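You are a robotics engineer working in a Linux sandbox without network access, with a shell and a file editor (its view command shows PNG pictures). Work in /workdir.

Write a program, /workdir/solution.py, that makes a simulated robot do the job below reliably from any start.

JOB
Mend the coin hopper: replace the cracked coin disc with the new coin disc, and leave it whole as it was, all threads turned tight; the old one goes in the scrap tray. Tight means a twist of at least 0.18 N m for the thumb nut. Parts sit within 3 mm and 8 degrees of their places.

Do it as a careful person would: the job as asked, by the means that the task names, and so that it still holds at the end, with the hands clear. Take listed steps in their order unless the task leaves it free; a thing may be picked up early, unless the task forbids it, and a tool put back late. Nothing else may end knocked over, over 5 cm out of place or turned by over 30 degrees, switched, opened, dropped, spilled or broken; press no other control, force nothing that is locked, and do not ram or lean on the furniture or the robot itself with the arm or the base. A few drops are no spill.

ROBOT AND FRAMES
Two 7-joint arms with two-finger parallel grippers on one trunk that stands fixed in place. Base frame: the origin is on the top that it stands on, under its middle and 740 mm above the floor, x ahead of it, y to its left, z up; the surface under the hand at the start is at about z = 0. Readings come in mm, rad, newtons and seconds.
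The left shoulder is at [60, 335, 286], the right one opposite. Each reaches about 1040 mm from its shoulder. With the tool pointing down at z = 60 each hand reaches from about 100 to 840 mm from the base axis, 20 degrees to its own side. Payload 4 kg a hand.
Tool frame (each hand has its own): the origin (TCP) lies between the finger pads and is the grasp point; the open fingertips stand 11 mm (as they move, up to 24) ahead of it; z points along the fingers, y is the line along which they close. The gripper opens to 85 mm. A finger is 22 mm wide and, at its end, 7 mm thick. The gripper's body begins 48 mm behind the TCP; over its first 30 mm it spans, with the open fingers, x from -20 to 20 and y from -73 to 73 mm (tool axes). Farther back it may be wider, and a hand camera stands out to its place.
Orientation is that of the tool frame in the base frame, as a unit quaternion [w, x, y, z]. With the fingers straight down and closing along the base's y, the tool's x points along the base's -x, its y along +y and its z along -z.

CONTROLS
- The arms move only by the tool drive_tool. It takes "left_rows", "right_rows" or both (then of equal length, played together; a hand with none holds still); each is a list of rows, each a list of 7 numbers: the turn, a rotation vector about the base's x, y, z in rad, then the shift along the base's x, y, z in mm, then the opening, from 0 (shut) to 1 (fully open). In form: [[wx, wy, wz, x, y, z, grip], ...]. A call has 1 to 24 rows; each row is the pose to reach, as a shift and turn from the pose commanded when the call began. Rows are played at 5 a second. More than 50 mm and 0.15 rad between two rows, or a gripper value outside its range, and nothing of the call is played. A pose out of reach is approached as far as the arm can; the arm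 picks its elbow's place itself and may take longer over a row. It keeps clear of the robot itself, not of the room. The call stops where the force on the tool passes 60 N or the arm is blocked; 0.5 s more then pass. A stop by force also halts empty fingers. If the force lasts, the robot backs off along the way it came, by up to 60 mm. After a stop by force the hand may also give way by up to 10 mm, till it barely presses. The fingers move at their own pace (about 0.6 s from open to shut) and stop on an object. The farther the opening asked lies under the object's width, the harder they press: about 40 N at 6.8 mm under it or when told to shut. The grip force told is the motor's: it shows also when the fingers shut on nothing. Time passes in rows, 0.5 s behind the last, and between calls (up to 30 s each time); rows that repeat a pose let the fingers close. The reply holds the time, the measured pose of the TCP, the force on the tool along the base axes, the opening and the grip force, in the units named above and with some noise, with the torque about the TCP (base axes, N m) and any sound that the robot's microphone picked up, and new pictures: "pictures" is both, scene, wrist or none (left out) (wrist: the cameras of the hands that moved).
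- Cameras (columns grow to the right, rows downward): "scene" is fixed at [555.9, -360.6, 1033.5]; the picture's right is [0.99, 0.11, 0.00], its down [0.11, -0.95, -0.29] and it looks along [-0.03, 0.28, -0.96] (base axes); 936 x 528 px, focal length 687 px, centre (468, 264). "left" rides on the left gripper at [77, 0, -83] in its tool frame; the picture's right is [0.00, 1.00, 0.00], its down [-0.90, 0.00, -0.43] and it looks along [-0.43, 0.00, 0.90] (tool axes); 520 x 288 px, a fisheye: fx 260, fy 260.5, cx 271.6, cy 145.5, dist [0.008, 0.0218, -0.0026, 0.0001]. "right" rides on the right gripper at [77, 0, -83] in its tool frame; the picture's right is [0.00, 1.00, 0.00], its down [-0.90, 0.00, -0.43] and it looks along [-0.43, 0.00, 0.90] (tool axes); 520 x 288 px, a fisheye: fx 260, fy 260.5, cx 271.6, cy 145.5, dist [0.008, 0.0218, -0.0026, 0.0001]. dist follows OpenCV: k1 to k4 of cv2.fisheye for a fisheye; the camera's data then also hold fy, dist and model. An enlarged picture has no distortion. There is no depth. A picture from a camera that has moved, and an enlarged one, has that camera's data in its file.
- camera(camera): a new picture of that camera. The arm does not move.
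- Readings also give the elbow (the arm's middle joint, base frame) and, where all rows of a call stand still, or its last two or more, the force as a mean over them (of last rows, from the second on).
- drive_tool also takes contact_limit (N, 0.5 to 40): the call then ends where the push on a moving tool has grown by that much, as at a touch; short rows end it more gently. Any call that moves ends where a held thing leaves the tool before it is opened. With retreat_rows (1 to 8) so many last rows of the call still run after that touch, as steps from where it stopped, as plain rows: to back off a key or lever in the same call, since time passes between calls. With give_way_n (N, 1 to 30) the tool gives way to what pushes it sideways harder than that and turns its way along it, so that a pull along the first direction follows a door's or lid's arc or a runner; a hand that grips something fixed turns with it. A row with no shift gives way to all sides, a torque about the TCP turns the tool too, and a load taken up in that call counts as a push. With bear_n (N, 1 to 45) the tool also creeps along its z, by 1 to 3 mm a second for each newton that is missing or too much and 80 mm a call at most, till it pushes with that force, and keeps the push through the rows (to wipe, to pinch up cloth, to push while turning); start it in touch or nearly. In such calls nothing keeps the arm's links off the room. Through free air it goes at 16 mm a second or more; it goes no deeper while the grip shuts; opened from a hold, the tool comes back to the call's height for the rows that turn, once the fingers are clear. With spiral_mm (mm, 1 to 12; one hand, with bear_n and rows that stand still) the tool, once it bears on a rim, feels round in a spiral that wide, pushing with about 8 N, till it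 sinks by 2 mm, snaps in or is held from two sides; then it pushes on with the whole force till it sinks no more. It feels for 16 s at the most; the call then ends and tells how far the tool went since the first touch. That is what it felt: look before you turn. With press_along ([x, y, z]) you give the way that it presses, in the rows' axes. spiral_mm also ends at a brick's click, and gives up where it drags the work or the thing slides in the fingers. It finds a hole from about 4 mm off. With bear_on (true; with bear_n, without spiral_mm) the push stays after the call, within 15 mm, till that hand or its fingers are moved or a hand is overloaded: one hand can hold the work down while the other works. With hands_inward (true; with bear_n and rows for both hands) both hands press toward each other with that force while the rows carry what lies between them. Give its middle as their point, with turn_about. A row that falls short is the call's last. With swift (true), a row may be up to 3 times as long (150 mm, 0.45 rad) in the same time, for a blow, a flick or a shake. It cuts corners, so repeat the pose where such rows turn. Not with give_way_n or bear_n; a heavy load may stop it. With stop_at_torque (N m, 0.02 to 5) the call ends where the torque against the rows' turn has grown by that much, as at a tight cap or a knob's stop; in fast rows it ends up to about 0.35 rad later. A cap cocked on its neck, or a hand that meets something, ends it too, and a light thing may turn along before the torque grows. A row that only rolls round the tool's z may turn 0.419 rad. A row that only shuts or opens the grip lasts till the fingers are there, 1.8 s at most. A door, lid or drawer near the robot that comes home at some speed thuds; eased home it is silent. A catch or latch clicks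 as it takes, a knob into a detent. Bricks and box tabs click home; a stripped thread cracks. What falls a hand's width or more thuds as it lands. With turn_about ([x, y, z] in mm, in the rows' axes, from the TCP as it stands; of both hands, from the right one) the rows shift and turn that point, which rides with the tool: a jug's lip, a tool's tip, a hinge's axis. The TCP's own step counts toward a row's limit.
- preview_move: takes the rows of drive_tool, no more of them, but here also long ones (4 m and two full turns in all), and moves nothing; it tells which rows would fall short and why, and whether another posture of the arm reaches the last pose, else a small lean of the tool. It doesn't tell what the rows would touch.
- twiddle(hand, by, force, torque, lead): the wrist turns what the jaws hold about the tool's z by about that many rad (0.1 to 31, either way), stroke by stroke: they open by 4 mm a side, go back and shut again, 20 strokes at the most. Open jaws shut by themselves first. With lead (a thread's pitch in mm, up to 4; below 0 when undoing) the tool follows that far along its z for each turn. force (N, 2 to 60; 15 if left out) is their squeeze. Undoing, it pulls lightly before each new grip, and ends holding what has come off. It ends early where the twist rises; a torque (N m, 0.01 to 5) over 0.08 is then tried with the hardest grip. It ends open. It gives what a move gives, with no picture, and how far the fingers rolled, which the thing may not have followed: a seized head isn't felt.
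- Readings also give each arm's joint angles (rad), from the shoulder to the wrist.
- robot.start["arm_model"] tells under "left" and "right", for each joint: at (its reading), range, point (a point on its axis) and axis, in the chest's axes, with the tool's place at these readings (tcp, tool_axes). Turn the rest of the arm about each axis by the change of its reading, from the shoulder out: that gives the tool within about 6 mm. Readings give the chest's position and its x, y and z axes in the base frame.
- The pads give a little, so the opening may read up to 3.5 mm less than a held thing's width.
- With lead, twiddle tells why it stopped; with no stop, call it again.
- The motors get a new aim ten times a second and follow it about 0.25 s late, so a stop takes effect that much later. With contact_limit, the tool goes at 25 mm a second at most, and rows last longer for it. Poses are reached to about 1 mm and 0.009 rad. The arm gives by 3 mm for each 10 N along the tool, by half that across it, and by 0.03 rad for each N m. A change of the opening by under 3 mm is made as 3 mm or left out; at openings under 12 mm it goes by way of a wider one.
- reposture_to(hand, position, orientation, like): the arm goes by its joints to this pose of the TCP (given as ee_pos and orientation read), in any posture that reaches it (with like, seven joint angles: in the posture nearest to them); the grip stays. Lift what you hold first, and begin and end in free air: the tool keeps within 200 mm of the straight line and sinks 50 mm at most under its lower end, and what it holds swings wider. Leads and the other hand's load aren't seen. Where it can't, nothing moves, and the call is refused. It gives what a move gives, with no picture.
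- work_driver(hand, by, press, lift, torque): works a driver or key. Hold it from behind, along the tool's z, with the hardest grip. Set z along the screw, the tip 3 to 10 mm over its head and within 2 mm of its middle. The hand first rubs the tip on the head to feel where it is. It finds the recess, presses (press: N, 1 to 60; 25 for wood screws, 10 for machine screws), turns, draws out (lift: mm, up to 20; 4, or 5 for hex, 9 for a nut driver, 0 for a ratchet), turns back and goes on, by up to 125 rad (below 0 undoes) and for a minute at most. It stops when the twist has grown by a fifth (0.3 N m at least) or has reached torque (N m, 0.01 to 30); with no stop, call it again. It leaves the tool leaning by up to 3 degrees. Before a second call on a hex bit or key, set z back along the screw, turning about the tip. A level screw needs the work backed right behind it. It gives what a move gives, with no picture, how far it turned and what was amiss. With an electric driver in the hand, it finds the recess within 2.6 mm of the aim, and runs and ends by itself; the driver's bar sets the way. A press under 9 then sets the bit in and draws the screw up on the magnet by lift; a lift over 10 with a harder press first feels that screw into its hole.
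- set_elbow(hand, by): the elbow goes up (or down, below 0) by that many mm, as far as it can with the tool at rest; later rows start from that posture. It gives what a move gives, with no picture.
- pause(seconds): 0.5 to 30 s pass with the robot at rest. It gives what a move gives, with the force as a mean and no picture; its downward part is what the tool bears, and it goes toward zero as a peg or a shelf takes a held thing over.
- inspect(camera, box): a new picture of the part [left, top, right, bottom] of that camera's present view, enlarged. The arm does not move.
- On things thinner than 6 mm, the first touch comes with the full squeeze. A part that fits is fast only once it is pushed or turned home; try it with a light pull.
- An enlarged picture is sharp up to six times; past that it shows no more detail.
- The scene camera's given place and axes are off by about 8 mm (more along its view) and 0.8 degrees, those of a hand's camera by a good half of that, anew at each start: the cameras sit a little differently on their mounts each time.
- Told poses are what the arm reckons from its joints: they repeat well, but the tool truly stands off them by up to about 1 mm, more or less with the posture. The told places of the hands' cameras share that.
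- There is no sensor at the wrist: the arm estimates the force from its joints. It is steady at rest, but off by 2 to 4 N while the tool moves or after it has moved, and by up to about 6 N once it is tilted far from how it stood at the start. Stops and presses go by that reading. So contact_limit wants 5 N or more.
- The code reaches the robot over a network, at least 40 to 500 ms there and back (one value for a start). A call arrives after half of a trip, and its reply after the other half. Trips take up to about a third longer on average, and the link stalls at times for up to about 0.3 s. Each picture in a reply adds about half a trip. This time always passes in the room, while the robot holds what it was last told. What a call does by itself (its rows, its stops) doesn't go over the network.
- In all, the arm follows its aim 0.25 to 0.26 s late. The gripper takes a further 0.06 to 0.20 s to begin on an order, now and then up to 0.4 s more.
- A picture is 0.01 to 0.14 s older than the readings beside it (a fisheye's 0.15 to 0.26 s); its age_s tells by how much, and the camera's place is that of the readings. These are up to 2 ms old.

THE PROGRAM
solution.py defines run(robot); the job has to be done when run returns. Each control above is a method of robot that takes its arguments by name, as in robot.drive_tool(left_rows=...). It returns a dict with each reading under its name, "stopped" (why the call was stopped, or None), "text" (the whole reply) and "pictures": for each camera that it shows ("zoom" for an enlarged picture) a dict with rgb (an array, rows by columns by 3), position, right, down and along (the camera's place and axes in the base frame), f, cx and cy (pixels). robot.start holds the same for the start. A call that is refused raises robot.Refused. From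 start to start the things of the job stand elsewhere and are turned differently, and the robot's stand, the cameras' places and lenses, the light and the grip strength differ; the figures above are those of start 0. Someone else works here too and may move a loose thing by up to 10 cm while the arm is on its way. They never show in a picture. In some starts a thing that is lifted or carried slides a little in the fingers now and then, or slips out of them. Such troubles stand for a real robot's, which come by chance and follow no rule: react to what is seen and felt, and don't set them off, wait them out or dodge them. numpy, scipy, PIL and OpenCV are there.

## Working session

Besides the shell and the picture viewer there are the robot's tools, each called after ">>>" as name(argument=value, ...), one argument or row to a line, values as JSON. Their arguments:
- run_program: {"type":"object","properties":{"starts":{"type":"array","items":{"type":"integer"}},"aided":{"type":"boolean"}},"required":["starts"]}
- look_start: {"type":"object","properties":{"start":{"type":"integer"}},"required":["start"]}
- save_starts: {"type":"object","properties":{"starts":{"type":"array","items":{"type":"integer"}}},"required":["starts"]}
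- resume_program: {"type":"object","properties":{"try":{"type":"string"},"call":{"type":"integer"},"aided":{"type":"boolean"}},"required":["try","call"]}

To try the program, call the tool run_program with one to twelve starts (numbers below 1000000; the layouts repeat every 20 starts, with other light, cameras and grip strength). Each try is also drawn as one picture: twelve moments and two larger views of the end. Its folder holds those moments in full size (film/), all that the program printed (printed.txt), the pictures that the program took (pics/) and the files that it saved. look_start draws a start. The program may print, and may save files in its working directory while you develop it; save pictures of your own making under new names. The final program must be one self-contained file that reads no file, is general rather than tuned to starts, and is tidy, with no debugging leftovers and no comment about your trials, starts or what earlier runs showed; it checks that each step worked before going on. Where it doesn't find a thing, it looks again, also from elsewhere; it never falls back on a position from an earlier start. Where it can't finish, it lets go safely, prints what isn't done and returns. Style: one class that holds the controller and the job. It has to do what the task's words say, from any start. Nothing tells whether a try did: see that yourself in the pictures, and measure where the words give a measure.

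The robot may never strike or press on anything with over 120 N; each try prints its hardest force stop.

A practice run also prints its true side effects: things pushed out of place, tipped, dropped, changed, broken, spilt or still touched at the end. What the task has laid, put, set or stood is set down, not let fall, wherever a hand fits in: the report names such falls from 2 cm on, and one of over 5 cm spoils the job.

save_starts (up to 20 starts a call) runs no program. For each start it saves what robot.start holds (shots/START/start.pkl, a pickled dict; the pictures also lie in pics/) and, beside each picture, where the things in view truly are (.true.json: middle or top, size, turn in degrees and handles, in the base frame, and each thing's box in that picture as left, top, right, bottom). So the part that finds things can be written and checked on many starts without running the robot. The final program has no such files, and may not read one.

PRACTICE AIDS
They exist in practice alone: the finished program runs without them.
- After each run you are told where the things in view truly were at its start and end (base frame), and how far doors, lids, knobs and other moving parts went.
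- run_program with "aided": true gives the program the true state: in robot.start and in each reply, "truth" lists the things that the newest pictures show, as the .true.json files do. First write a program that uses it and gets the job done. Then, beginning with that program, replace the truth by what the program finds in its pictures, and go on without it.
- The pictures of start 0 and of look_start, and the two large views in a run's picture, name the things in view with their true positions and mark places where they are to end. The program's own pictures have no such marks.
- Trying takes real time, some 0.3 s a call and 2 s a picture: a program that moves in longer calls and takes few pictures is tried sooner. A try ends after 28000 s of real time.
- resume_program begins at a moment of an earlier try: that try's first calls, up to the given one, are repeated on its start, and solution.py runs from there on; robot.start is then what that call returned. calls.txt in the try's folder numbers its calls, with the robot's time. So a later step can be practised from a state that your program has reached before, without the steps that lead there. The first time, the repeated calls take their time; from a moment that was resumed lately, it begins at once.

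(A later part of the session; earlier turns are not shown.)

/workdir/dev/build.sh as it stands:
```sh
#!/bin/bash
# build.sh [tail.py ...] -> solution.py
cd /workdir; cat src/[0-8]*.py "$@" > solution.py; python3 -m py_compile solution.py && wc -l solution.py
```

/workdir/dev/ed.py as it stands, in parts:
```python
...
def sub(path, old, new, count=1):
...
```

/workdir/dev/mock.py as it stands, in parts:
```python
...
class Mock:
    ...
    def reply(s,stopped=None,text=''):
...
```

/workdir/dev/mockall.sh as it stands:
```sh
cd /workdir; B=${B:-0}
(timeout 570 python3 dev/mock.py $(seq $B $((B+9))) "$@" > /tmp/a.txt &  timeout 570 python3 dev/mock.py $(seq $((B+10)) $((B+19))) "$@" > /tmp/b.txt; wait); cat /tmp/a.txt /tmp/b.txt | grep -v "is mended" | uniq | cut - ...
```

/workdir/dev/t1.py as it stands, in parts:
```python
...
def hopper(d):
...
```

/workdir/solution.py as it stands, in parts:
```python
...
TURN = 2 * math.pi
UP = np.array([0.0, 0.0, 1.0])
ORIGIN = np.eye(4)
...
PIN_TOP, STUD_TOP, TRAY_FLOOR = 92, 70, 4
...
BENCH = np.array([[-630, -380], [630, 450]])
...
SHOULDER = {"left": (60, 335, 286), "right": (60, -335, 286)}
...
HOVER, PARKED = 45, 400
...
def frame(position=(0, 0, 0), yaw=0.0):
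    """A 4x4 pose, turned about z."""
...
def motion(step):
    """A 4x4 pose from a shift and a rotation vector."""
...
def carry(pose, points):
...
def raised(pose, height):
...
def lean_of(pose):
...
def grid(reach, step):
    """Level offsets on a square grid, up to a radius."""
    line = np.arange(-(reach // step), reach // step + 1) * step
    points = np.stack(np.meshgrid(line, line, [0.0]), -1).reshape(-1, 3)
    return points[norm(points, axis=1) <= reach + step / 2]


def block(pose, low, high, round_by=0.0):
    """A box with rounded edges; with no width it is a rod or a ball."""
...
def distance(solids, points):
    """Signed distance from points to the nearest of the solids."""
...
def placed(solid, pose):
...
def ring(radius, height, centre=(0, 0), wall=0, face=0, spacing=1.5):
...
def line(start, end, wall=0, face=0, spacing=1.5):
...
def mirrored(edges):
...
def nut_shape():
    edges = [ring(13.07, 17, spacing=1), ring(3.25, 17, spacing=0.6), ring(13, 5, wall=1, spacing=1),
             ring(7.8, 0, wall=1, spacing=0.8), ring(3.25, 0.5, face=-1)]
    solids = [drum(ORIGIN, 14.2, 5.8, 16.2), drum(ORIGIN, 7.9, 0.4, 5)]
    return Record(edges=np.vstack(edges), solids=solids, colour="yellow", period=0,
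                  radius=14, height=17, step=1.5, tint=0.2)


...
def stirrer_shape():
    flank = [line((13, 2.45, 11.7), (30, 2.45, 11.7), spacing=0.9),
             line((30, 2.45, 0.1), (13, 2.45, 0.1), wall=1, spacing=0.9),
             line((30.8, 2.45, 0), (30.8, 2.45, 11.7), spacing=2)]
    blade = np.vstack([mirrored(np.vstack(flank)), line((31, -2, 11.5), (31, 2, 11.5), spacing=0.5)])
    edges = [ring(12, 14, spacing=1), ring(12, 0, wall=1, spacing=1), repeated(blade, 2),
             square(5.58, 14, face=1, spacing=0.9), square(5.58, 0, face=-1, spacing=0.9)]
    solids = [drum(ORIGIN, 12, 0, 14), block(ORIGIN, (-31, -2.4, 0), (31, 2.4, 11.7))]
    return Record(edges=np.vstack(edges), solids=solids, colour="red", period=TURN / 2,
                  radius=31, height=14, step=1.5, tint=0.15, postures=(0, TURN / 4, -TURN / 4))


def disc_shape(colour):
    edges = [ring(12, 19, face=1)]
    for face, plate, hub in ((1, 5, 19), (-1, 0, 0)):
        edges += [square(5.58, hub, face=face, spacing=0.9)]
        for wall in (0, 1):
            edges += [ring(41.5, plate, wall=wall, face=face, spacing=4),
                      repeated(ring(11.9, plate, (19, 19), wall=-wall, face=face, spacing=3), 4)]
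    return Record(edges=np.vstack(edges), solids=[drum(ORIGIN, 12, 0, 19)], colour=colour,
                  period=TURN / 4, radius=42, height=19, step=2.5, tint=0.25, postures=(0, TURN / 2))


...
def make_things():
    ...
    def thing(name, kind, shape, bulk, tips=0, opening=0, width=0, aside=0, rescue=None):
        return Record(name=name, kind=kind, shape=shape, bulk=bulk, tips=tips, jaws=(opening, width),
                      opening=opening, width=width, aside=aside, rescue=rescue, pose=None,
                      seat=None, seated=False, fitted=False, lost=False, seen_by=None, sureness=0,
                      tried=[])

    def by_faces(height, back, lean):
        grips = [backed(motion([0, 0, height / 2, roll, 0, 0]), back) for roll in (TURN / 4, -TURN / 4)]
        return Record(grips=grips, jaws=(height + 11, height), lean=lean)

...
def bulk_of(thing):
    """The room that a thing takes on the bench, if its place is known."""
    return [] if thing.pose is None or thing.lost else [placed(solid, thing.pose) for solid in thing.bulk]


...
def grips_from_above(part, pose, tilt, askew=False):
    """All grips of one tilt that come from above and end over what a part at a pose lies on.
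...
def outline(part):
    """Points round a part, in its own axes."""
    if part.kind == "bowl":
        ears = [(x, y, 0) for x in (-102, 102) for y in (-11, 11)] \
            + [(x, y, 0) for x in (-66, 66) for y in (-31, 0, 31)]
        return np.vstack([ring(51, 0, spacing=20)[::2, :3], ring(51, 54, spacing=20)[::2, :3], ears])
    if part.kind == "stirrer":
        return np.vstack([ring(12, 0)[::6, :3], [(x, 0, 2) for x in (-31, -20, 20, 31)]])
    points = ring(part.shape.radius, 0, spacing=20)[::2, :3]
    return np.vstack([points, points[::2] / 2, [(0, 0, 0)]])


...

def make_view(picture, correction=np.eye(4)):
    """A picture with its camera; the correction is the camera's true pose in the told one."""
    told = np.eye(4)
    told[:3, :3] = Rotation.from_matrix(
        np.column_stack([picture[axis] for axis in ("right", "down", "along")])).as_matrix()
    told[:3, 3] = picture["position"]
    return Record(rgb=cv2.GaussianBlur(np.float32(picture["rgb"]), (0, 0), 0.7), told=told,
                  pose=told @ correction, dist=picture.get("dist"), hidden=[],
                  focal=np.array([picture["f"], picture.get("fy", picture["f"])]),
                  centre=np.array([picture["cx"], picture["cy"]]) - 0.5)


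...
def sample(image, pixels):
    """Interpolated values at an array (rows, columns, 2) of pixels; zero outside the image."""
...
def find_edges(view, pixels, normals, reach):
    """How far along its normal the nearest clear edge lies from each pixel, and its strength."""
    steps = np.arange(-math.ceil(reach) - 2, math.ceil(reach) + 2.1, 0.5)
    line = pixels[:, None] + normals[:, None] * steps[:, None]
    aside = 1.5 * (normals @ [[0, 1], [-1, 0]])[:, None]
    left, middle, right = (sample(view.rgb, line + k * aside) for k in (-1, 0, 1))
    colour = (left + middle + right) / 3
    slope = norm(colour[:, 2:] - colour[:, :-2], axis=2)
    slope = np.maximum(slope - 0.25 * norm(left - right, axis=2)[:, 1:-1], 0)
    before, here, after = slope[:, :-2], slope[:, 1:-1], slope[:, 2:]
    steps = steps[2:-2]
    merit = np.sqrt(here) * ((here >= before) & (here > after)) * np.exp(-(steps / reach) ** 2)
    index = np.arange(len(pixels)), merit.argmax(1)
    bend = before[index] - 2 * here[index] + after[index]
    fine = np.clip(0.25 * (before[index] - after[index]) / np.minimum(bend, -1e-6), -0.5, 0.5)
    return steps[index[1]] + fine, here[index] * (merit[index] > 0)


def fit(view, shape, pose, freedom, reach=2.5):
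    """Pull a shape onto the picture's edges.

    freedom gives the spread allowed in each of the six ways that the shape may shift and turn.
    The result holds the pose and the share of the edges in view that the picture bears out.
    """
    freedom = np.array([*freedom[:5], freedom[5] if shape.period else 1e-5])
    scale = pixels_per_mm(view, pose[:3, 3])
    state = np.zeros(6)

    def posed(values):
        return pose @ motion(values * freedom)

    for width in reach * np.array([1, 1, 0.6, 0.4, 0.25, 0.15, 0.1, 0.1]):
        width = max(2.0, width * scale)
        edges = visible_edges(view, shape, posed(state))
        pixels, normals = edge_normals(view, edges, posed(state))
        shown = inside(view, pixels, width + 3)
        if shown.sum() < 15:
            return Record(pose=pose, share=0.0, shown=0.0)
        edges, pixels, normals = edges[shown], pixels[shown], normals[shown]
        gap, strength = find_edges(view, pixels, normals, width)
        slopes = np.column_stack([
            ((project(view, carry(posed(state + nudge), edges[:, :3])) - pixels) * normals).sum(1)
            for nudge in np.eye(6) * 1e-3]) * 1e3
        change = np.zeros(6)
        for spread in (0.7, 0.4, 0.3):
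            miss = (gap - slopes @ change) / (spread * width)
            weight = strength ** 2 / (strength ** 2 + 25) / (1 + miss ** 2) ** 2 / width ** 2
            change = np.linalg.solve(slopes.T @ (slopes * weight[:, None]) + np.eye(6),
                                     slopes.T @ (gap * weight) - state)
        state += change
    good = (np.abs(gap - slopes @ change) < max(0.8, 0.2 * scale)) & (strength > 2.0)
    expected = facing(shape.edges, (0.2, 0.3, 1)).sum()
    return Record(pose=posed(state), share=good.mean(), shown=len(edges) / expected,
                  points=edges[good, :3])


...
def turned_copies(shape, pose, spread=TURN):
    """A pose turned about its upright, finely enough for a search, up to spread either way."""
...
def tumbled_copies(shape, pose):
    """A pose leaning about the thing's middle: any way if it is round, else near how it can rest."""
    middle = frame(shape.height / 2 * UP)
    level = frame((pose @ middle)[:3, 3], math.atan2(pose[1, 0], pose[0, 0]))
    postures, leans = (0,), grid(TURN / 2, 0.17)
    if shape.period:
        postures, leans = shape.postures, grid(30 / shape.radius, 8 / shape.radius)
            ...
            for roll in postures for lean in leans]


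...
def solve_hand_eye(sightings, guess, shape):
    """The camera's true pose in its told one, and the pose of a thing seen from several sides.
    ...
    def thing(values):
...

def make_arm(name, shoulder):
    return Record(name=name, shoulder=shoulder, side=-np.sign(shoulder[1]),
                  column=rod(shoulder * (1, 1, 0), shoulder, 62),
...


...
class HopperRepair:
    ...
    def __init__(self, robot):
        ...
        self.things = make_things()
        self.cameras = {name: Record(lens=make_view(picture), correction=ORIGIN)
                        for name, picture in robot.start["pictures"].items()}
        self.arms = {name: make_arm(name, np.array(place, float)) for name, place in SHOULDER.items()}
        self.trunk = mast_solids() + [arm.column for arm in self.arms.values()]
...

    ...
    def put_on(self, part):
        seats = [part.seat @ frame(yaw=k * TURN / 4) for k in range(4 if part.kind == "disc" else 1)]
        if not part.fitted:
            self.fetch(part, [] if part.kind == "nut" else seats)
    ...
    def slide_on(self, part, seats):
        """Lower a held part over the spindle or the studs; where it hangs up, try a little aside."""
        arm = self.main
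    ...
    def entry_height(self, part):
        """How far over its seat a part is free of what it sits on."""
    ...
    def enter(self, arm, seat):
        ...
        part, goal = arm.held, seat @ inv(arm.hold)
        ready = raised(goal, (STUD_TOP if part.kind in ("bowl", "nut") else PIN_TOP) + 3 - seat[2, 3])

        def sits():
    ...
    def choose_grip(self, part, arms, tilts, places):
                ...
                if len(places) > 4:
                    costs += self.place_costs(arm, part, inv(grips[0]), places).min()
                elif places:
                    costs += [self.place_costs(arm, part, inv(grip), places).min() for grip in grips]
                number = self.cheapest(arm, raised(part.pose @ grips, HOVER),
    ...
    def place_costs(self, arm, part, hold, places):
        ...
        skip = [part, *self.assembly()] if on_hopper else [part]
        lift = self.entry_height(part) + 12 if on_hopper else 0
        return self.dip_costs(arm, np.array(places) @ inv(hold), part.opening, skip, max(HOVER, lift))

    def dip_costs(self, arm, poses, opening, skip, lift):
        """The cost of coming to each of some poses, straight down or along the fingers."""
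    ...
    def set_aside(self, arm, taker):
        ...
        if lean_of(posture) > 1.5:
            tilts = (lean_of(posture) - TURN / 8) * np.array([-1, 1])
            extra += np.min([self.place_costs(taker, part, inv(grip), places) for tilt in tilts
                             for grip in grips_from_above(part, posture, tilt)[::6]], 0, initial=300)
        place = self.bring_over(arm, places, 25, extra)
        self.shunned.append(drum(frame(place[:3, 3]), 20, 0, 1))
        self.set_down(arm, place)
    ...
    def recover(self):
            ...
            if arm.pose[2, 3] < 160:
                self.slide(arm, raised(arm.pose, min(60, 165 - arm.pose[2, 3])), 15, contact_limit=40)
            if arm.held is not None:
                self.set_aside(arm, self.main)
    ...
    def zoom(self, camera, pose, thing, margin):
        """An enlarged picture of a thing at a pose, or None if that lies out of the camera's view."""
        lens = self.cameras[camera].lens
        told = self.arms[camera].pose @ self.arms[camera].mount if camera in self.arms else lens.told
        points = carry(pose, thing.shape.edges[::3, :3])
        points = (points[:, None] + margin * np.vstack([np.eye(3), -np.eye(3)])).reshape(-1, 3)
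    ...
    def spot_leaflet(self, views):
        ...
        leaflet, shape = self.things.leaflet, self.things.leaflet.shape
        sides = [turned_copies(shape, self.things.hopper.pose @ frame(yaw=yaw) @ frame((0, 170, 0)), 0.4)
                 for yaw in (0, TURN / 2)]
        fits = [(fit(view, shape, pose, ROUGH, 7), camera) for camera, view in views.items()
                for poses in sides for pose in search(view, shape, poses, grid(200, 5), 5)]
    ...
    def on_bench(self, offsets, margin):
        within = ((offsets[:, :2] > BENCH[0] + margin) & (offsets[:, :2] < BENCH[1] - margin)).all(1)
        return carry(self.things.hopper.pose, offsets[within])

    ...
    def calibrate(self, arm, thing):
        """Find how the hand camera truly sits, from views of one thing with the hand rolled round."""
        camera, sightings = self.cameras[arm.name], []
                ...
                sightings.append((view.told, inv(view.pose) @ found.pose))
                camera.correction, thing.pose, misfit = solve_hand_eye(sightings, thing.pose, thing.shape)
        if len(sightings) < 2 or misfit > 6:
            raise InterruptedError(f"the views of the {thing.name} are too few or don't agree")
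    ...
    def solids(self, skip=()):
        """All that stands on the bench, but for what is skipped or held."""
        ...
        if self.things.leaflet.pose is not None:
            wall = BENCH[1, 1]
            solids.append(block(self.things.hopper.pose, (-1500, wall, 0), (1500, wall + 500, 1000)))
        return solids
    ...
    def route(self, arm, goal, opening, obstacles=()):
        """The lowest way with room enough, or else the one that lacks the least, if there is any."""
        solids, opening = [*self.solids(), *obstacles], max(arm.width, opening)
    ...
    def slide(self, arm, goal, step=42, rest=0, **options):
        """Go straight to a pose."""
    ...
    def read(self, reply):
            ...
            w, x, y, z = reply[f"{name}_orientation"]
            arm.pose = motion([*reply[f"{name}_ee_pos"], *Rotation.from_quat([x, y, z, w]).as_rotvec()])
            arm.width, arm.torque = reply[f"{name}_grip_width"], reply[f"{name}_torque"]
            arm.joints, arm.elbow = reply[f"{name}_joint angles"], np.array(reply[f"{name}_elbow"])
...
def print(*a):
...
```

```bash
cd /workdir && cat > /tmp/e.py <<'E'
exec(open('/workdir/dev/ed.py').read())
sub(S,'''    edges = [ring(13.07, 17, spacing=1), ring(3.25, 17, spacing=0.6), ring(13, 5, wall=1, spacing=1),
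             ring(7.8, 0, wall=1, spacing=0.8), ring(3.25, 0.5, face=-1)]''','''    edges = [ring(13.07, 17, spacing=1), ring(3.25, 17, spacing=0.6),
             ring(13, 5, wall=1, spacing=1), ring(7.8, 0, wall=1, spacing=0.8),
             ring(3.25, 0.5, face=-1)]''')
sub(S,'''    blade = np.vstack([mirrored(np.vstack(flank)), line((31, -2, 11.5), (31, 2, 11.5), spacing=0.5)])
''','''    tip = line((31, -2, 11.5), (31, 2, 11.5), spacing=0.5)
    blade = np.vstack([mirrored(np.vstack(flank)), tip])
''')
sub(S,'''tint=0.25, postures=(0, TURN / 2))''','''tint=0.25,
                  postures=(0, TURN / 2))''')
sub(S,'''        return Record(name=name, kind=kind, shape=shape, bulk=bulk, tips=tips, jaws=(opening, width),
                      opening=opening, width=width, aside=aside, rescue=rescue, pose=None,
                      seat=None, seated=False, fitted=False, lost=False, seen_by=None, sureness=0,
                      tried=[])''','''        return Record(name=name, kind=kind, shape=shape, bulk=bulk, tips=tips, aside=aside,
                      jaws=(opening, width), opening=opening, width=width, rescue=rescue, tried=[],
                      pose=None, seat=None, seated=False, fitted=False, lost=False,
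                      seen_by=None, sureness=0)''')
sub(S,'''back) for roll in (TURN / 4, -TURN / 4)]''','''back)
                 for roll in (TURN / 4, -TURN / 4)]''')
sub(S,'''    return [] if thing.pose is None or thing.lost else [placed(solid, thing.pose) for solid in thing.bulk]''','''    if thing.pose is None or thing.lost:
        return []
    return [placed(solid, thing.pose) for solid in thing.bulk]''')
sub(S,'''        return np.vstack([ring(51, 0, spacing=20)[::2, :3], ring(51, 54, spacing=20)[::2, :3], ears])''','''        return np.vstack([*(ring(51, z, spacing=20)[::2, :3] for z in (0, 54)), ears])''')
sub(V,"A pose leaning about the thing's middle: any way if it is round, else near how it can rest.","A pose leaning about the thing's middle: any way if it is round, else as it can rest.")
sub(V,'''shown=len(edges) / expected,
                  points=edges[good, :3])''','''shown=len(edges) / expected)''')
sub(V,'''    line = pixels[:, None] + normals''','''    across = pixels[:, None] + normals''')
sub(V,"sample(view.rgb, line + k * aside)","sample(view.rgb, across + k * aside)")
sub(V,"        gap, strength = find_edges","        away, strength = find_edges")
sub(V,"miss = (gap - slopes","miss = (away - slopes")
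sub(V,"(gap * weight)","(away * weight)")
sub(V,"np.abs(gap - slopes","np.abs(away - slopes")
sub(V,"correction=np.eye(4))","correction=ORIGIN)")
sub(V,'''    The result holds the pose and the share of the edges in view that the picture bears out.
''','''    The result holds the pose, how much of the shape is shown, and the share of that which the
    picture bears out.
''')
sub(G,'''    line = np.arange(-(reach // step), reach // step + 1) * step
    points = np.stack(np.meshgrid(line, line, [0.0])''','''    ticks = np.arange(-(reach // step), reach // step + 1) * step
    points = np.stack(np.meshgrid(ticks, ticks, [0.0])''')
sub(A,'''def make_arm(name, shoulder):
''','''def make_arm(name):
    shoulder = np.array(SHOULDER[name], float)
''')
sub(J,"{name: make_arm(name, np.array(place, float)) for name, place in SHOULDER.items()}","{name: make_arm(name) for name in SHOULDER}")
sub(J,'''> 65) & (distance(solids, places + 220 * UP) > 110) \\''','''> 65) \\
            & (distance(solids, places + 220 * UP) > 110) \\''')
sub(J,'''        seats = [part.seat @ frame(yaw=k * TURN / 4) for k in range(4 if part.kind == "disc" else 1)]
''','''        yaws = np.arange(4 if part.kind == "disc" else 1) * TURN / 4
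        seats = [part.seat @ frame(yaw=yaw) for yaw in yaws]
''')
sub(J,"Lower a held part over the spindle or the studs; where it hangs up, try a little aside.","Lower a held part over the spindle or the studs; if it hangs up, try a little aside.")
sub(J,'''        ready = raised(goal, (STUD_TOP if part.kind in ("bowl", "nut") else PIN_TOP) + 3 - seat[2, 3])
''','''        top = STUD_TOP if part.kind in ("bowl", "nut") else PIN_TOP
        ready = raised(goal, top + 3 - seat[2, 3])
''')
sub(J,'''places).min() for grip in grips]''','''places).min()
                              for grip in grips]''')
sub(J,'''        lift = self.entry_height(part) + 12 if on_hopper else 0
        return self.dip_costs(arm, np.array(places) @ inv(hold), part.opening, skip, max(HOVER, lift))''','''        lift = max(HOVER, self.entry_height(part) + 12 if on_hopper else 0)
        return self.dip_costs(arm, np.array(places) @ inv(hold), part.opening, skip, lift)''')
sub(J,'''            tilts = (lean_of(posture) - TURN / 8) * np.array([-1, 1])
            extra += np.min([self.place_costs(taker, part, inv(grip), places) for tilt in tilts
                             for grip in grips_from_above(part, posture, tilt)[::6]], 0, initial=300)
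''','''            tilts = (lean_of(posture) - TURN / 8) * np.array([-1, 1])
            righting = [self.place_costs(taker, part, inv(grip), places)
                        for tilt in tilts for grip in grips_from_above(part, posture, tilt)[::6]]
            extra += np.min(righting, axis=0, initial=300)
''')
sub(J,'''                self.slide(arm, raised(arm.pose, min(60, 165 - arm.pose[2, 3])), 15, contact_limit=40)
''','''                rise = min(60, 165 - arm.pose[2, 3])
                self.slide(arm, raised(arm.pose, rise), 15, contact_limit=40)
''')
sub(J,"An enlarged picture of a thing at a pose, or None if that lies out of the camera's view.","An enlarged picture of a thing at a pose, or None if the camera can't see there.")
sub(J,'''        lens = self.cameras[camera].lens
        told = self.arms[camera].pose @ self.arms[camera].mount if camera in self.arms else lens.told
''','''        lens, arm = self.cameras[camera].lens, self.arms.get(camera)
        told = arm.pose @ arm.mount if arm else lens.told
''')
sub(J,'''        sides = [turned_copies(shape, self.things.hopper.pose @ frame(yaw=yaw) @ frame((0, 170, 0)), 0.4)
                 for yaw in (0, TURN / 2)]
''','''        sides = [turned_copies(shape, self.things.hopper.pose @ frame((0, y, 0), yaw), 0.4)
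                 for y, yaw in ((170, 0), (-170, TURN / 2))]
''')
sub(J,'''        within = ((offsets[:, :2] > BENCH[0] + margin) & (offsets[:, :2] < BENCH[1] - margin)).all(1)
        return carry(self.things.hopper.pose, offsets[within])''','''        within = (offsets[:, :2] > BENCH[0] + margin) & (offsets[:, :2] < BENCH[1] - margin)
        return carry(self.things.hopper.pose, offsets[within.all(1)])''')
sub(J,"Find how the hand camera truly sits, from views of one thing with the hand rolled round.","Find how the hand camera truly sits, from views of a thing with the hand rolled round.")
sub(J,'''                camera.correction, thing.pose, misfit = solve_hand_eye(sightings, thing.pose, thing.shape)''','''                camera.correction, thing.pose, misfit = solve_hand_eye(
                    sightings, thing.pose, thing.shape)''')
sub(J,'''            wall = BENCH[1, 1]
            solids.append(block(self.things.hopper.pose, (-1500, wall, 0), (1500, wall + 500, 1000)))''','''            wall = self.things.hopper.pose @ frame((0, BENCH[1, 1], 0))
            solids.append(block(wall, (-1500, 0, 0), (1500, 500, 1000)))''')
sub(J,"The lowest way with room enough, or else the one that lacks the least, if there is any.","The lowest way with room enough, or else the one that lacks the least, if any.")
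sub(J,'''            arm.pose = motion([*reply[f"{name}_ee_pos"], *Rotation.from_quat([x, y, z, w]).as_rotvec()])
''','''            turn = Rotation.from_quat([x, y, z, w]).as_rotvec()
            arm.pose = motion([*reply[f"{name}_ee_pos"], *turn])
''')
E
python /tmp/e.py; awk 'length>100{print FILENAME":"FNR":"$0}' src/*.py; bash dev/build.sh; python - <<'E'
import ast,re
src=open('/workdir/solution.py').read(); t=ast.parse(src)
names=[n.name for n in ast.walk(t) if isinstance(n,ast.FunctionDef)]+[x.id for n in t.body if isinstance(n,ast.Assign) for x in ast.walk(n.targets[0]) if isinstance(x,ast.Name)]
print('unused',[n for n in names if len(re.findall(r'\b'+n+r'\b',src))<2])
for f in ast.walk(t):
    if isinstance(f,ast.FunctionDef):
        st={x.id for x in ast.walk(f) if isinstance(x,ast.Name) and isinstance(x.ctx,ast.Store)}|{a.arg for a in f.args.args}
        ld={x.id for x in ast.walk(f) if isinstance(x,ast.Name) and isinstance(x.ctx,ast.Load)}
        if st-ld-{'_'}: print(f.name,st-ld-{'_'})
E
B=60 bash dev/mockall.sh | cut -c1-60 | paste - - ; grep -n -i "truth\|debug\|trial\|start[ 0-9]*[0-9]\|open(" solution.py | head
```

```text
1886 solution.py
unused ['__init__']
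entry_height {'self'}
check_grip {'self'}
arm_solids {'self'}
clearance {'self'}
coordinates {'self'}
trim {'self'}
== 60 right [27.1, 13.4] t 656 cpu 12 reach 16 parks ['[446.	== 61 right [12.8, 12.6] t 680 cpu 10 leaf(38,129,r,10,0.2) 
== 62 right [15.8, 13.0] t 670 cpu 10 reach 16 parks ['[446.	== 63 left [8.1, inf] t 645 cpu 11 leaf(31,1,r,5,0.1) reach 
== 64 right [18.5, 13.1] t 685 cpu 11 reach 21 parks ['[446.	== 65 right [27.1, 12.9] t 665 cpu 11 reach 16 parks ['[446.
      down right cracked coin disc [828. 148.] 40	== 66 right [inf, 12.7] t 850 cpu 14 leaf(25,183,r,10,-0.1) 
== 67 left [18.4, 25.9] t 902 cpu 11 leaf(36,240,l,7,-0.0) r	== 68 right [13.0, 6.2] t 693 cpu 10 reach 33 parks ['[446. 
== 69 right [14.2, 7.6] t 705 cpu 11 trunk(31,173,r,12,-0.1)	== 70 right [19.8, 6.1] t 708 cpu 11 reach 28 parks ['[446. 
== 71 left [12.8, 12.8] t 671 cpu 10 reach 9 parks ['[ 406. 	== 72 right [12.8, 6.7] t 666 cpu 10 arm(38,266,r,17,0.1) re
== 73 left [21.5, 33.0] t 982 cpu 20 trunk(29,283,l,4,0.2) l	== 74 right [19.9, 6.0] t 692 cpu 12 reach 37 parks ['[446. 
== 75 left [13.2, 16.1] t 714 cpu 11 trunk(37,166,l,6,0.1) r	== 76 right [12.9, 12.9] t 680 cpu 9 reach 9 parks ['[446. 2
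== 77 right [13.1, 12.8] t 669 cpu 10 reach 9 parks ['[446. 	== 78 right [19.8, 18.6] t 658 cpu 10 leaf(31,122,l,4,0.0) r
== 79 right [inf, 27.8] t 864 cpu 12 trunk(25,229,r,0,-0.2) 	
```

```bash
cd /workdir && cp -r src src_bak_050 && md5sum solution.py
```

```text
80cfc48081a5e73181b6b7451ac7f6ae  solution.py
```

>>> run_program(
  starts=[300,301,302,303,304,305,306,307,309,313,315,319],
)

```text
start 300: the program ran to its end; ended at 797 s after 377 calls; force stops 0; side effects: none; picture: runs/050_start300/film.png
truly, at the start (base frame, mm): coin disc middle [713.0, -104.0, 10.0], turned 101.0 degrees; stirrer middle [500.0, -20.0, 72.0], turned 0.0 degrees; hopper bowl middle [500.0, -20.0, 81.0], turned 0.0 degrees; spindle cap middle [500.0, -20.0, 89.0], turned 0.0 degrees; thumb nut middle [412.0, -20.0, 67.0], turned 0.0 degrees; thumb nut middle [588.0, -20.0, 67.0], turned 0.0 degrees; cracked coin disc middle [500.0, -20.0, 56.0], turned 0.0 degrees; scrap top [757.0, 100.0, 4.0], turned 23.0 degrees; coin hopper leaflet middle [409.0, 181.0, 133.0], turned -2.0 degrees; scrap tray middle [757.0, 100.0, 18.0], turned 23.0 degrees
truly, at the end (base frame, mm): coin disc middle [500.0, -20.0, 56.0], turned 90.0 degrees; stirrer middle [500.0, -20.0, 72.0], turned 0.0 degrees; hopper bowl middle [500.0, -19.0, 81.0], turned 0.0 degrees; spindle cap middle [500.0, -20.0, 89.0], turned 0.0 degrees; thumb nut middle [412.0, -20.0, 67.0], turned 69.0 degrees; thumb nut middle [588.0, -20.0, 67.0], turned 70.0 degrees; cracked coin disc middle [750.0, 97.0, 14.0], turned 23.0 degrees; scrap top [757.0, 100.0, 4.0], turned 23.0 degrees; coin hopper leaflet middle [409.0, 181.0, 133.0], turned -2.0 degrees; scrap tray middle [757.0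, 100.0, 18.0], turned 23.0 degrees
Done: find the hopper.
Done: calibrate the hand camera.
Done: find the new disc and the tray.
Done: take off the first thumb nut.
Done: take off the second thumb nut.
Done: take off the bowl.
Done: take off the spindle cap.
Done: take off the stirrer.
Done: lay the cracked disc in the scrap tray.
Done: fit the new coin disc.
Done: fit the stirrer.
Done: fit the spindle cap.
Done: fit the bowl.
Done: fit the first thumb nut.
Done: fit the second thumb nut.
Done: clear the hands.
The hopper is mended.

start 301: the program ran to its end; ended at 837 s after 416 calls; force stops 0; side effects: none; picture: runs/050_start301/film.png
truly, at the start (base frame, mm): coin disc middle [567.0, 58.0, 10.0], turned 40.0 degrees; stirrer middle [400.0, -20.0, 72.0], turned 0.0 degrees; hopper bowl middle [400.0, -20.0, 81.0], turned 0.0 degrees; spindle cap middle [400.0, -20.0, 89.0], turned 0.0 degrees; thumb nut middle [312.0, -20.0, 67.0], turned 0.0 degrees; thumb nut middle [488.0, -20.0, 67.0], turned 0.0 degrees; cracked coin disc middle [400.0, -20.0, 56.0], turned 0.0 degrees; scrap top [724.0, -44.0, 4.0], turned -26.0 degrees; coin hopper leaflet middle [455.0, 282.0, 133.0], turned -15.0 degrees; scrap tray middle [724.0, -44.0, 18.0], turned -26.0 degrees
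truly, at the end (base frame, mm): coin disc middle [400.0, -20.0, 56.0], turned 90.0 degrees; stirrer middle [400.0, -20.0, 72.0], turned 0.0 degrees; hopper bowl middle [401.0, -20.0, 81.0], turned 0.0 degrees; spindle cap middle [400.0, -20.0, 89.0], turned 1.0 degrees; thumb nut middle [312.0, -20.0, 67.0], turned -135.0 degrees; thumb nut middle [488.0, -20.0, 67.0], turned 74.0 degrees; cracked coin disc middle [721.0, -50.0, 14.0], turned 54.0 degrees; scrap top [724.0, -44.0, 4.0], turned -26.0 degrees; coin hopper leaflet middle [455.0, 282.0, 133.0], turned -15.0 degrees; scrap tray middle [724.0, -44.0, 18.0], turned -26.0 degrees
Done: find the hopper.
Done: calibrate the hand camera.
Done: find the new disc and the tray.
Done: take off the first thumb nut.
Done: take off the second thumb nut.
Done: take off the bowl.
Done: take off the spindle cap.
Done: take off the stirrer.
Done: lay the cracked disc in the scrap tray.
Trouble: the fingers aren't on the new coin disc as they should be.
Done: fit the new coin disc.
Done: fit the stirrer.
Done: fit the spindle cap.
Done: fit the bowl.
Done: fit the first thumb nut.
Done: fit the second thumb nut.
Done: clear the hands.
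The hopper is mended.

start 302: the program ran to its end; ended at 806 s after 378 calls; force stops 0; side effects: none; picture: runs/050_start302/film.png
truly, at the start (base frame, mm): coin disc middle [562.0, -153.0, 10.0], turned 57.0 degrees; stirrer middle [400.0, -20.0, 72.0], turned 0.0 degrees; hopper bowl middle [400.0, -20.0, 81.0], turned 0.0 degrees; spindle cap middle [400.0, -20.0, 89.0], turned 0.0 degrees; thumb nut middle [312.0, -20.0, 67.0], turned 0.0 degrees; thumb nut middle [488.0, -20.0, 67.0], turned 0.0 degrees; cracked coin disc middle [400.0, -20.0, 56.0], turned 0.0 degrees; scrap top [779.0, 41.0, 4.0], turned 25.0 degrees; coin hopper leaflet middle [418.0, 174.0, 133.0], turned -4.0 degrees
truly, at the end (base frame, mm): coin disc middle [400.0, -20.0, 56.0], turned 90.0 degrees; stirrer middle [400.0, -20.0, 72.0], turned 0.0 degrees; hopper bowl middle [401.0, -21.0, 81.0], turned 0.0 degrees; spindle cap middle [400.0, -20.0, 89.0], turned 4.0 degrees; thumb nut middle [312.0, -20.0, 67.0], turned -172.0 degrees; thumb nut middle [488.0, -20.0, 67.0], turned 75.0 degrees; cracked coin disc middle [773.0, 37.0, 14.0], turned 25.0 degrees; scrap top [779.0, 41.0, 4.0], turned 25.0 degrees; coin hopper leaflet middle [418.0, 174.0, 133.0], turned -4.0 degrees
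Done: find the hopper.
Done: calibrate the hand camera.
Done: find the new disc and the tray.
Done: take off the first thumb nut.
Done: take off the second thumb nut.
Done: take off the bowl.
Done: take off the spindle cap.
Done: take off the stirrer.
Done: lay the cracked disc in the scrap tray.
Done: fit the new coin disc.
Done: fit the stirrer.
Done: fit the spindle cap.
Done: fit the bowl.
Done: fit the first thumb nut.
Done: fit the second thumb nut.
Done: clear the hands.
The hopper is mended.

start 303: the program ran to its end; ended at 820 s after 386 calls; force stops 0; side effects: none; picture: runs/050_start303/film.png
truly, at the start (base frame, mm): coin disc middle [430.0, -99.0, 10.0], turned -29.0 degrees; stirrer middle [600.0, 20.0, 72.0], turned -180.0 degrees; hopper bowl middle [600.0, 20.0, 81.0], turned -180.0 degrees; spindle cap middle [600.0, 20.0, 89.0], turned -180.0 degrees; thumb nut middle [688.0, 20.0, 67.0], turned -180.0 degrees; thumb nut middle [512.0, 20.0, 67.0], turned -180.0 degrees; cracked coin disc middle [600.0, 20.0, 56.0], turned 180.0 degrees; scrap top [255.0, 64.0, 4.0], turned 168.0 degrees; scrap tray middle [255.0, 64.0, 18.0], turned 168.0 degrees; coin hopper leaflet middle [711.0, -293.0, 133.0], turned 175.0 degrees
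truly, at the end (base frame, mm): coin disc middle [600.0, 20.0, 56.0], turned 0.0 degrees; stirrer middle [600.0, 20.0, 72.0], turned 180.0 degrees; hopper bowl middle [600.0, 20.0, 81.0], turned 180.0 degrees; spindle cap middle [600.0, 20.0, 89.0], turned 180.0 degrees; thumb nut middle [688.0, 20.0, 67.0], turned -107.0 degrees; thumb nut middle [512.0, 20.0, 67.0], turned -130.0 degrees; cracked coin disc middle [256.0, 63.0, 14.0], turned 148.0 degrees; scrap top [255.0, 64.0, 4.0], turned 168.0 degrees; coin hopper leaflet middle [711.0, -293.0, 133.0], turned 175.0 degrees; scrap tray middle [255.0, 64.0, 18.0], turned 168.0 degrees
Done: find the hopper.
Done: calibrate the hand camera.
Done: find the new disc and the tray.
Done: take off the first thumb nut.
Done: take off the second thumb nut.
Done: take off the bowl.
Done: take off the spindle cap.
Done: take off the stirrer.
Done: lay the cracked disc in the scrap tray.
Done: fit the new coin disc.
Done: fit the stirrer.
Done: fit the spindle cap.
Done: fit the bowl.
Done: fit the first thumb nut.
Done: fit the second thumb nut.
Done: clear the hands.
The hopper is mended.

start 304: the program ran to its end; ended at 716 s after 371 calls; force stops 0; side effects: none; picture: runs/050_start304/film.png
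truly, at the start (base frame, mm): coin disc middle [492.0, -174.0, 10.0], turned 172.0 degrees; stirrer middle [400.0, -20.0, 72.0], turned 0.0 degrees; hopper bowl middle [400.0, -20.0, 81.0], turned 0.0 degrees; spindle cap middle [400.0, -20.0, 89.0], turned 0.0 degrees; thumb nut middle [312.0, -20.0, 67.0], turned 0.0 degrees; thumb nut middle [488.0, -20.0, 67.0], turned 0.0 degrees; cracked coin disc middle [400.0, -20.0, 56.0], turned 0.0 degrees; scrap top [675.0, 91.0, 4.0], turned 0.0 degrees; coin hopper leaflet middle [289.0, 172.0, 133.0], turned -1.0 degrees; scrap tray middle [675.0, 91.0, 18.0], turned 0.0 degrees
truly, at the end (base frame, mm): coin disc middle [400.0, -20.0, 56.0], turned -180.0 degrees; stirrer middle [400.0, -20.0, 72.0], turned 0.0 degrees; hopper bowl middle [400.0, -21.0, 81.0], turned 0.0 degrees; spindle cap middle [400.0, -20.0, 89.0], turned 0.0 degrees; thumb nut middle [312.0, -20.0, 67.0], turned -100.0 degrees; thumb nut middle [488.0, -20.0, 67.0], turned 79.0 degrees; cracked coin disc middle [675.0, 91.0, 14.0], turned 20.0 degrees; scrap top [675.0, 91.0, 4.0], turned 0.0 degrees; coin hopper leaflet middle [289.0, 172.0, 133.0], turned -1.0 degrees; scrap tray middle [675.0, 91.0, 18.0], turned 0.0 degrees
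Done: find the hopper.
Done: calibrate the hand camera.
Done: find the new disc and the tray.
Done: take off the first thumb nut.
Done: take off the second thumb nut.
Done: take off the bowl.
Done: take off the spindle cap.
Done: take off the stirrer.
Done: lay the cracked disc in the scrap tray.
Done: fit the new coin disc.
Done: fit the stirrer.
Done: fit the spindle cap.
Done: fit the bowl.
Done: fit the first thumb nut.
Done: fit the second thumb nut.
Done: clear the hands.
The hopper is mended.

start 305: the program ran to its end; ended at 749 s after 376 calls; force stops 0; side effects: none; picture: runs/050_start305/film.png
truly, at the start (base frame, mm): coin disc middle [597.0, -184.0, 10.0], turned 43.0 degrees; stirrer middle [500.0, -20.0, 72.0], turned 0.0 degrees; hopper bowl middle [500.0, -20.0, 81.0], turned 0.0 degrees; spindle cap middle [500.0, -20.0, 89.0], turned 0.0 degrees; thumb nut middle [412.0, -20.0, 67.0], turned 0.0 degrees; thumb nut middle [588.0, -20.0, 67.0], turned 0.0 degrees; cracked coin disc middle [500.0, -20.0, 56.0], turned 0.0 degrees; scrap top [823.0, 138.0, 4.0], turned 16.0 degrees; coin hopper leaflet middle [426.0, 203.0, 133.0], turned 14.0 degrees
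truly, at the end (base frame, mm): coin disc middle [500.0, -20.0, 56.0], turned 90.0 degrees; stirrer middle [500.0, -20.0, 72.0], turned -1.0 degrees; hopper bowl middle [501.0, -20.0, 81.0], turned 0.0 degrees; spindle cap middle [500.0, -20.0, 89.0], turned 0.0 degrees; thumb nut middle [412.0, -20.0, 67.0], turned 72.0 degrees; thumb nut middle [588.0, -20.0, 67.0], turned 30.0 degrees; cracked coin disc middle [829.0, 149.0, 14.0], turned 76.0 degrees; scrap top [823.0, 138.0, 4.0], turned 16.0 degrees; coin hopper leaflet middle [426.0, 203.0, 133.0], turned 14.0 degrees; scrap tray middle [823.0, 138.0, 18.0], turned 16.0 degrees
Done: find the hopper.
Done: calibrate the hand camera.
Done: find the new disc and the tray.
Done: take off the first thumb nut.
Done: take off the second thumb nut.
Done: take off the bowl.
Done: take off the spindle cap.
Done: take off the stirrer.
Done: lay the cracked disc in the scrap tray.
Done: fit the new coin disc.
Done: fit the stirrer.
Done: fit the spindle cap.
Done: fit the bowl.
Done: fit the first thumb nut.
Done: fit the second thumb nut.
Done: clear the hands.
The hopper is mended.

start 306: the program ran to its end; ended at 1104 s after 542 calls; force stops 0; side effects: none; picture: runs/050_start306/film.png
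truly, at the start (base frame, mm): coin disc middle [214.0, -79.0, 10.0], turned 80.0 degrees; stirrer middle [230.0, 150.0, 72.0], turned -90.0 degrees; hopper bowl middle [230.0, 150.0, 81.0], turned -90.0 degrees; spindle cap middle [230.0, 150.0, 89.0], turned -90.0 degrees; thumb nut middle [230.0, 238.0, 67.0], turned -90.0 degrees; thumb nut middle [230.0, 62.0, 67.0], turned -90.0 degrees; cracked coin disc middle [230.0, 150.0, 56.0], turned -90.0 degrees; scrap top [335.0, -233.0, 4.0], turned -107.0 degrees; coin hopper leaflet middle [417.0, 228.0, 133.0], turned -86.0 degrees; scrap tray middle [335.0, -233.0, 18.0], turned -107.0 degrees
truly, at the end (base frame, mm): coin disc middle [230.0, 150.0, 56.0], turned 90.0 degrees; stirrer middle [230.0, 150.0, 72.0], turned -90.0 degrees; hopper bowl middle [230.0, 151.0, 81.0], turned -90.0 degrees; spindle cap middle [230.0, 150.0, 89.0], turned -90.0 degrees; thumb nut middle [230.0, 238.0, 67.0], turned -83.0 degrees; thumb nut middle [230.0, 62.0, 67.0], turned -71.0 degrees; cracked coin disc middle [336.0, -232.0, 14.0], turned -137.0 degrees; scrap top [335.0, -233.0, 4.0], turned -107.0 degrees; coin hopper leaflet middle [417.0, 228.0, 133.0], turned -86.0 degrees
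Done: find the hopper.
Done: calibrate the hand camera.
Done: find the new disc and the tray.
Done: take off the first thumb nut.
Done: take off the second thumb nut.
Done: take off the bowl.
Done: take off the spindle cap.
Done: take off the stirrer.
Done: lay the cracked disc in the scrap tray.
Done: fit the new coin disc.
Done: fit the stirrer.
Done: fit the spindle cap.
Done: fit the bowl.
Done: fit the first thumb nut.
Done: fit the second thumb nut.
Done: clear the hands.
The hopper is mended.

start 307: the program ran to its end; ended at 1210 s after 655 calls; force stops 0; side effects: none; picture: runs/050_start307/film.png
truly, at the start (base frame, mm): coin disc middle [154.0, -219.0, 10.0], turned 38.0 degrees; stirrer middle [180.0, 0.0, 72.0], turned -90.0 degrees; hopper bowl middle [180.0, 0.0, 81.0], turned -90.0 degrees; spindle cap middle [180.0, 0.0, 89.0], turned -90.0 degrees; thumb nut middle [180.0, 88.0, 67.0], turned -90.0 degrees; thumb nut middle [180.0, -88.0, 67.0], turned -90.0 degrees; cracked coin disc middle [180.0, 0.0, 56.0], turned -90.0 degrees; scrap top [338.0, -316.0, 4.0], turned -88.0 degrees; coin hopper leaflet middle [484.0, -10.0, 133.0], turned -89.0 degrees; scrap tray middle [338.0, -316.0, 18.0], turned -88.0 degrees
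truly, at the end (base frame, mm): coin disc middle [180.0, 0.0, 56.0], turned 0.0 degrees; stirrer middle [180.0, 0.0, 72.0], turned -90.0 degrees; hopper bowl middle [180.0, 0.0, 81.0], turned -90.0 degrees; spindle cap middle [180.0, 0.0, 89.0], turned -89.0 degrees; thumb nut middle [180.0, 88.0, 67.0], turned -35.0 degrees; thumb nut middle [180.0, -88.0, 67.0], turned 132.0 degrees; cracked coin disc middle [339.0, -310.0, 14.0], turned -98.0 degrees; scrap top [338.0, -316.0, 4.0], turned -88.0 degrees; coin hopper leaflet middle [484.0, -10.0, 133.0], turned -89.0 degrees; scrap tray middle [338.0, -316.0, 18.0], turned -88.0 degrees
Done: find the hopper.
Done: calibrate the hand camera.
Done: find the new disc and the tray.
Done: take off the first thumb nut.
Done: take off the second thumb nut.
Done: take off the bowl.
Done: take off the spindle cap.
Done: take off the stirrer.
Done: lay the cracked disc in the scrap tray.
Done: fit the new coin disc.
Done: fit the stirrer.
Done: fit the spindle cap.
Done: fit the bowl.
Trouble: the first thumb nut slipped out of the fingers.
Trouble: the first thumb nut slipped out of the fingers.
Done: fit the first thumb nut.
Trouble: the second thumb nut slipped out of the fingers.
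Done: fit the second thumb nut.
Done: clear the hands.
The hopper is mended.

start 309: the program ran to its end; ended at 986 s after 444 calls; force stops 0; side effects: none; picture: runs/050_start309/film.png
truly, at the start (base frame, mm): coin disc middle [125.0, 88.0, 10.0], turned -28.0 degrees; stirrer middle [280.0, 200.0, 72.0], turned -90.0 degrees; hopper bowl middle [280.0, 200.0, 81.0], turned -90.0 degrees; spindle cap middle [280.0, 200.0, 89.0], turned -90.0 degrees; thumb nut middle [280.0, 288.0, 67.0], turned -90.0 degrees; thumb nut middle [280.0, 112.0, 67.0], turned -90.0 degrees; cracked coin disc middle [280.0, 200.0, 56.0], turned -90.0 degrees; scrap top [295.0, -188.0, 4.0], turned -112.0 degrees; coin hopper leaflet middle [488.0, 287.0, 133.0], turned -92.0 degrees; scrap tray middle [295.0, -188.0, 18.0], turned -112.0 degrees
truly, at the end (base frame, mm): coin disc middle [280.0, 200.0, 56.0], turned 0.0 degrees; stirrer middle [280.0, 200.0, 72.0], turned -90.0 degrees; hopper bowl middle [280.0, 199.0, 81.0], turned -90.0 degrees; spindle cap middle [280.0, 200.0, 89.0], turned -90.0 degrees; thumb nut middle [280.0, 288.0, 67.0], turned 82.0 degrees; thumb nut middle [280.0, 112.0, 67.0], turned -3.0 degrees; cracked coin disc middle [296.0, -191.0, 14.0], turned -142.0 degrees; scrap top [295.0, -188.0, 4.0], turned -112.0 degrees; coin hopper leaflet middle [488.0, 287.0, 133.0], turned -92.0 degrees
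Done: find the hopper.
Done: calibrate the hand camera.
Done: find the new disc and the tray.
Done: take off the first thumb nut.
Done: take off the second thumb nut.
Done: take off the bowl.
Done: take off the spindle cap.
Done: take off the stirrer.
Done: lay the cracked disc in the scrap tray.
Done: fit the new coin disc.
Done: fit the stirrer.
Done: fit the spindle cap.
Done: fit the bowl.
Done: fit the first thumb nut.
Done: fit the second thumb nut.
Done: clear the hands.
The hopper is mended.

start 313: the program ran to its end; ended at 936 s after 509 calls; force stops 0; side effects: none; picture: runs/050_start313/film.png
truly, at the start (base frame, mm): coin disc middle [211.0, -268.0, 10.0], turned 58.0 degrees; stirrer middle [180.0, 0.0, 72.0], turned -90.0 degrees; hopper bowl middle [180.0, 0.0, 81.0], turned -90.0 degrees; spindle cap middle [180.0, 0.0, 89.0], turned -90.0 degrees; thumb nut middle [180.0, 88.0, 67.0], turned -90.0 degrees; thumb nut middle [180.0, -88.0, 67.0], turned -90.0 degrees; cracked coin disc middle [180.0, 0.0, 56.0], turned -90.0 degrees; scrap top [19.0, -157.0, 4.0], turned 71.0 degrees; coin hopper leaflet middle [468.0, 68.0, 133.0], turned -82.0 degrees
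truly, at the end (base frame, mm): coin disc middle [180.0, 0.0, 56.0], turned 0.0 degrees; stirrer middle [180.0, 0.0, 72.0], turned -90.0 degrees; hopper bowl middle [180.0, 0.0, 81.0], turned -90.0 degrees; spindle cap middle [180.0, 0.0, 89.0], turned -90.0 degrees; thumb nut middle [414.0, 201.0, 16.0], turned 19.0 degrees; thumb nut middle [180.0, -88.0, 67.0], turned -39.0 degrees; cracked coin disc middle [27.0, -161.0, 14.0], turned -39.0 degrees; scrap top [19.0, -157.0, 4.0], turned 71.0 degrees; scrap tray middle [19.0, -157.0, 18.0], turned 71.0 degrees; coin hopper leaflet middle [468.0, 68.0, 133.0], turned -82.0 degrees
Done: find the hopper.
Done: calibrate the hand camera.
Done: find the new disc and the tray.
Done: take off the first thumb nut.
Done: take off the second thumb nut.
Done: take off the bowl.
Done: take off the spindle cap.
Done: take off the stirrer.
Done: lay the cracked disc in the scrap tray.
Done: fit the new coin disc.
Done: fit the stirrer.
Done: fit the spindle cap.
Done: fit the bowl.
Done: fit the first thumb nut.
Trouble: the second thumb nut slipped out of the fingers.
Stopped: the second thumb nut is out of reach. Not done: fit the second thumb nut; clear the hands

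start 315: the program ran to its end; ended at 811 s after 381 calls; force stops 0; side effects: none; picture: runs/050_start315/film.png
truly, at the start (base frame, mm): coin disc middle [156.0, 46.0, 10.0], turned 170.0 degrees; stirrer middle [339.0, 156.0, 72.0], turned -135.0 degrees; hopper bowl middle [339.0, 156.0, 81.0], turned -135.0 degrees; spindle cap middle [339.0, 156.0, 89.0], turned -135.0 degrees; thumb nut middle [402.0, 218.0, 67.0], turned -135.0 degrees; thumb nut middle [277.0, 93.0, 67.0], turned -135.0 degrees; cracked coin disc middle [339.0, 156.0, 56.0], turned -135.0 degrees; scrap top [79.0, -120.0, 4.0], turned -150.0 degrees; coin hopper leaflet middle [503.0, 10.0, 133.0], turned -142.0 degrees; scrap tray middle [79.0, -120.0, 18.0], turned -150.0 degrees
truly, at the end (base frame, mm): coin disc middle [339.0, 156.0, 56.0], turned -135.0 degrees; stirrer middle [340.0, 155.0, 72.0], turned -135.0 degrees; hopper bowl middle [340.0, 155.0, 81.0], turned -135.0 degrees; spindle cap middle [339.0, 156.0, 89.0], turned -136.0 degrees; thumb nut middle [402.0, 218.0, 67.0], turned -65.0 degrees; thumb nut middle [277.0, 93.0, 67.0], turned -154.0 degrees; cracked coin disc middle [74.0, -125.0, 14.0], turned -130.0 degrees; scrap top [79.0, -120.0, 4.0], turned -150.0 degrees; coin hopper leaflet middle [503.0, 10.0, 133.0], turned -142.0 degrees
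Done: find the hopper.
Done: calibrate the hand camera.
Done: find the new disc and the tray.
Done: take off the first thumb nut.
Done: take off the second thumb nut.
Done: take off the bowl.
Done: take off the spindle cap.
Done: take off the stirrer.
Done: lay the cracked disc in the scrap tray.
Done: fit the new coin disc.
Done: fit the stirrer.
Done: fit the spindle cap.
Done: fit the bowl.
Done: fit the first thumb nut.
Done: fit the second thumb nut.
Done: clear the hands.
The hopper is mended.

start 319: the program ran to its end; ended at 1045 s after 524 calls; force stops 0; side effects: none; picture: runs/050_start319/film.png
truly, at the start (base frame, mm): coin disc middle [110.0, 24.0, 10.0], turned -173.0 degrees; stirrer middle [230.0, 150.0, 72.0], turned -90.0 degrees; hopper bowl middle [230.0, 150.0, 81.0], turned -90.0 degrees; spindle cap middle [230.0, 150.0, 89.0], turned -90.0 degrees; thumb nut middle [230.0, 238.0, 67.0], turned -90.0 degrees; thumb nut middle [230.0, 62.0, 67.0], turned -90.0 degrees; cracked coin disc middle [230.0, 150.0, 56.0], turned -90.0 degrees; scrap top [224.0, -189.0, 4.0], turned -111.0 degrees; coin hopper leaflet middle [563.0, 190.0, 133.0], turned -89.0 degrees
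truly, at the end (base frame, mm): coin disc middle [230.0, 150.0, 56.0], turned 180.0 degrees; stirrer middle [230.0, 150.0, 72.0], turned -90.0 degrees; hopper bowl middle [231.0, 150.0, 81.0], turned -90.0 degrees; spindle cap middle [230.0, 150.0, 89.0], turned -90.0 degrees; thumb nut middle [230.0, 238.0, 67.0], turned -123.0 degrees; thumb nut middle [230.0, 62.0, 67.0], turned -53.0 degrees; cracked coin disc middle [216.0, -193.0, 14.0], turned -141.0 degrees; scrap top [224.0, -189.0, 4.0], turned -111.0 degrees; coin hopper leaflet middle [563.0, 190.0, 133.0], turned -89.0 degrees
Done: find the hopper.
Done: calibrate the hand camera.
Done: find the new disc and the tray.
Done: take off the first thumb nut.
Done: take off the second thumb nut.
Done: take off the bowl.
Done: take off the spindle cap.
Done: take off the stirrer.
Done: lay the cracked disc in the scrap tray.
Done: fit the new coin disc.
Done: fit the stirrer.
Done: fit the spindle cap.
Done: fit the bowl.
Done: fit the first thumb nut.
Done: fit the second thumb nut.
Done: clear the hands.
The hopper is mended.
```

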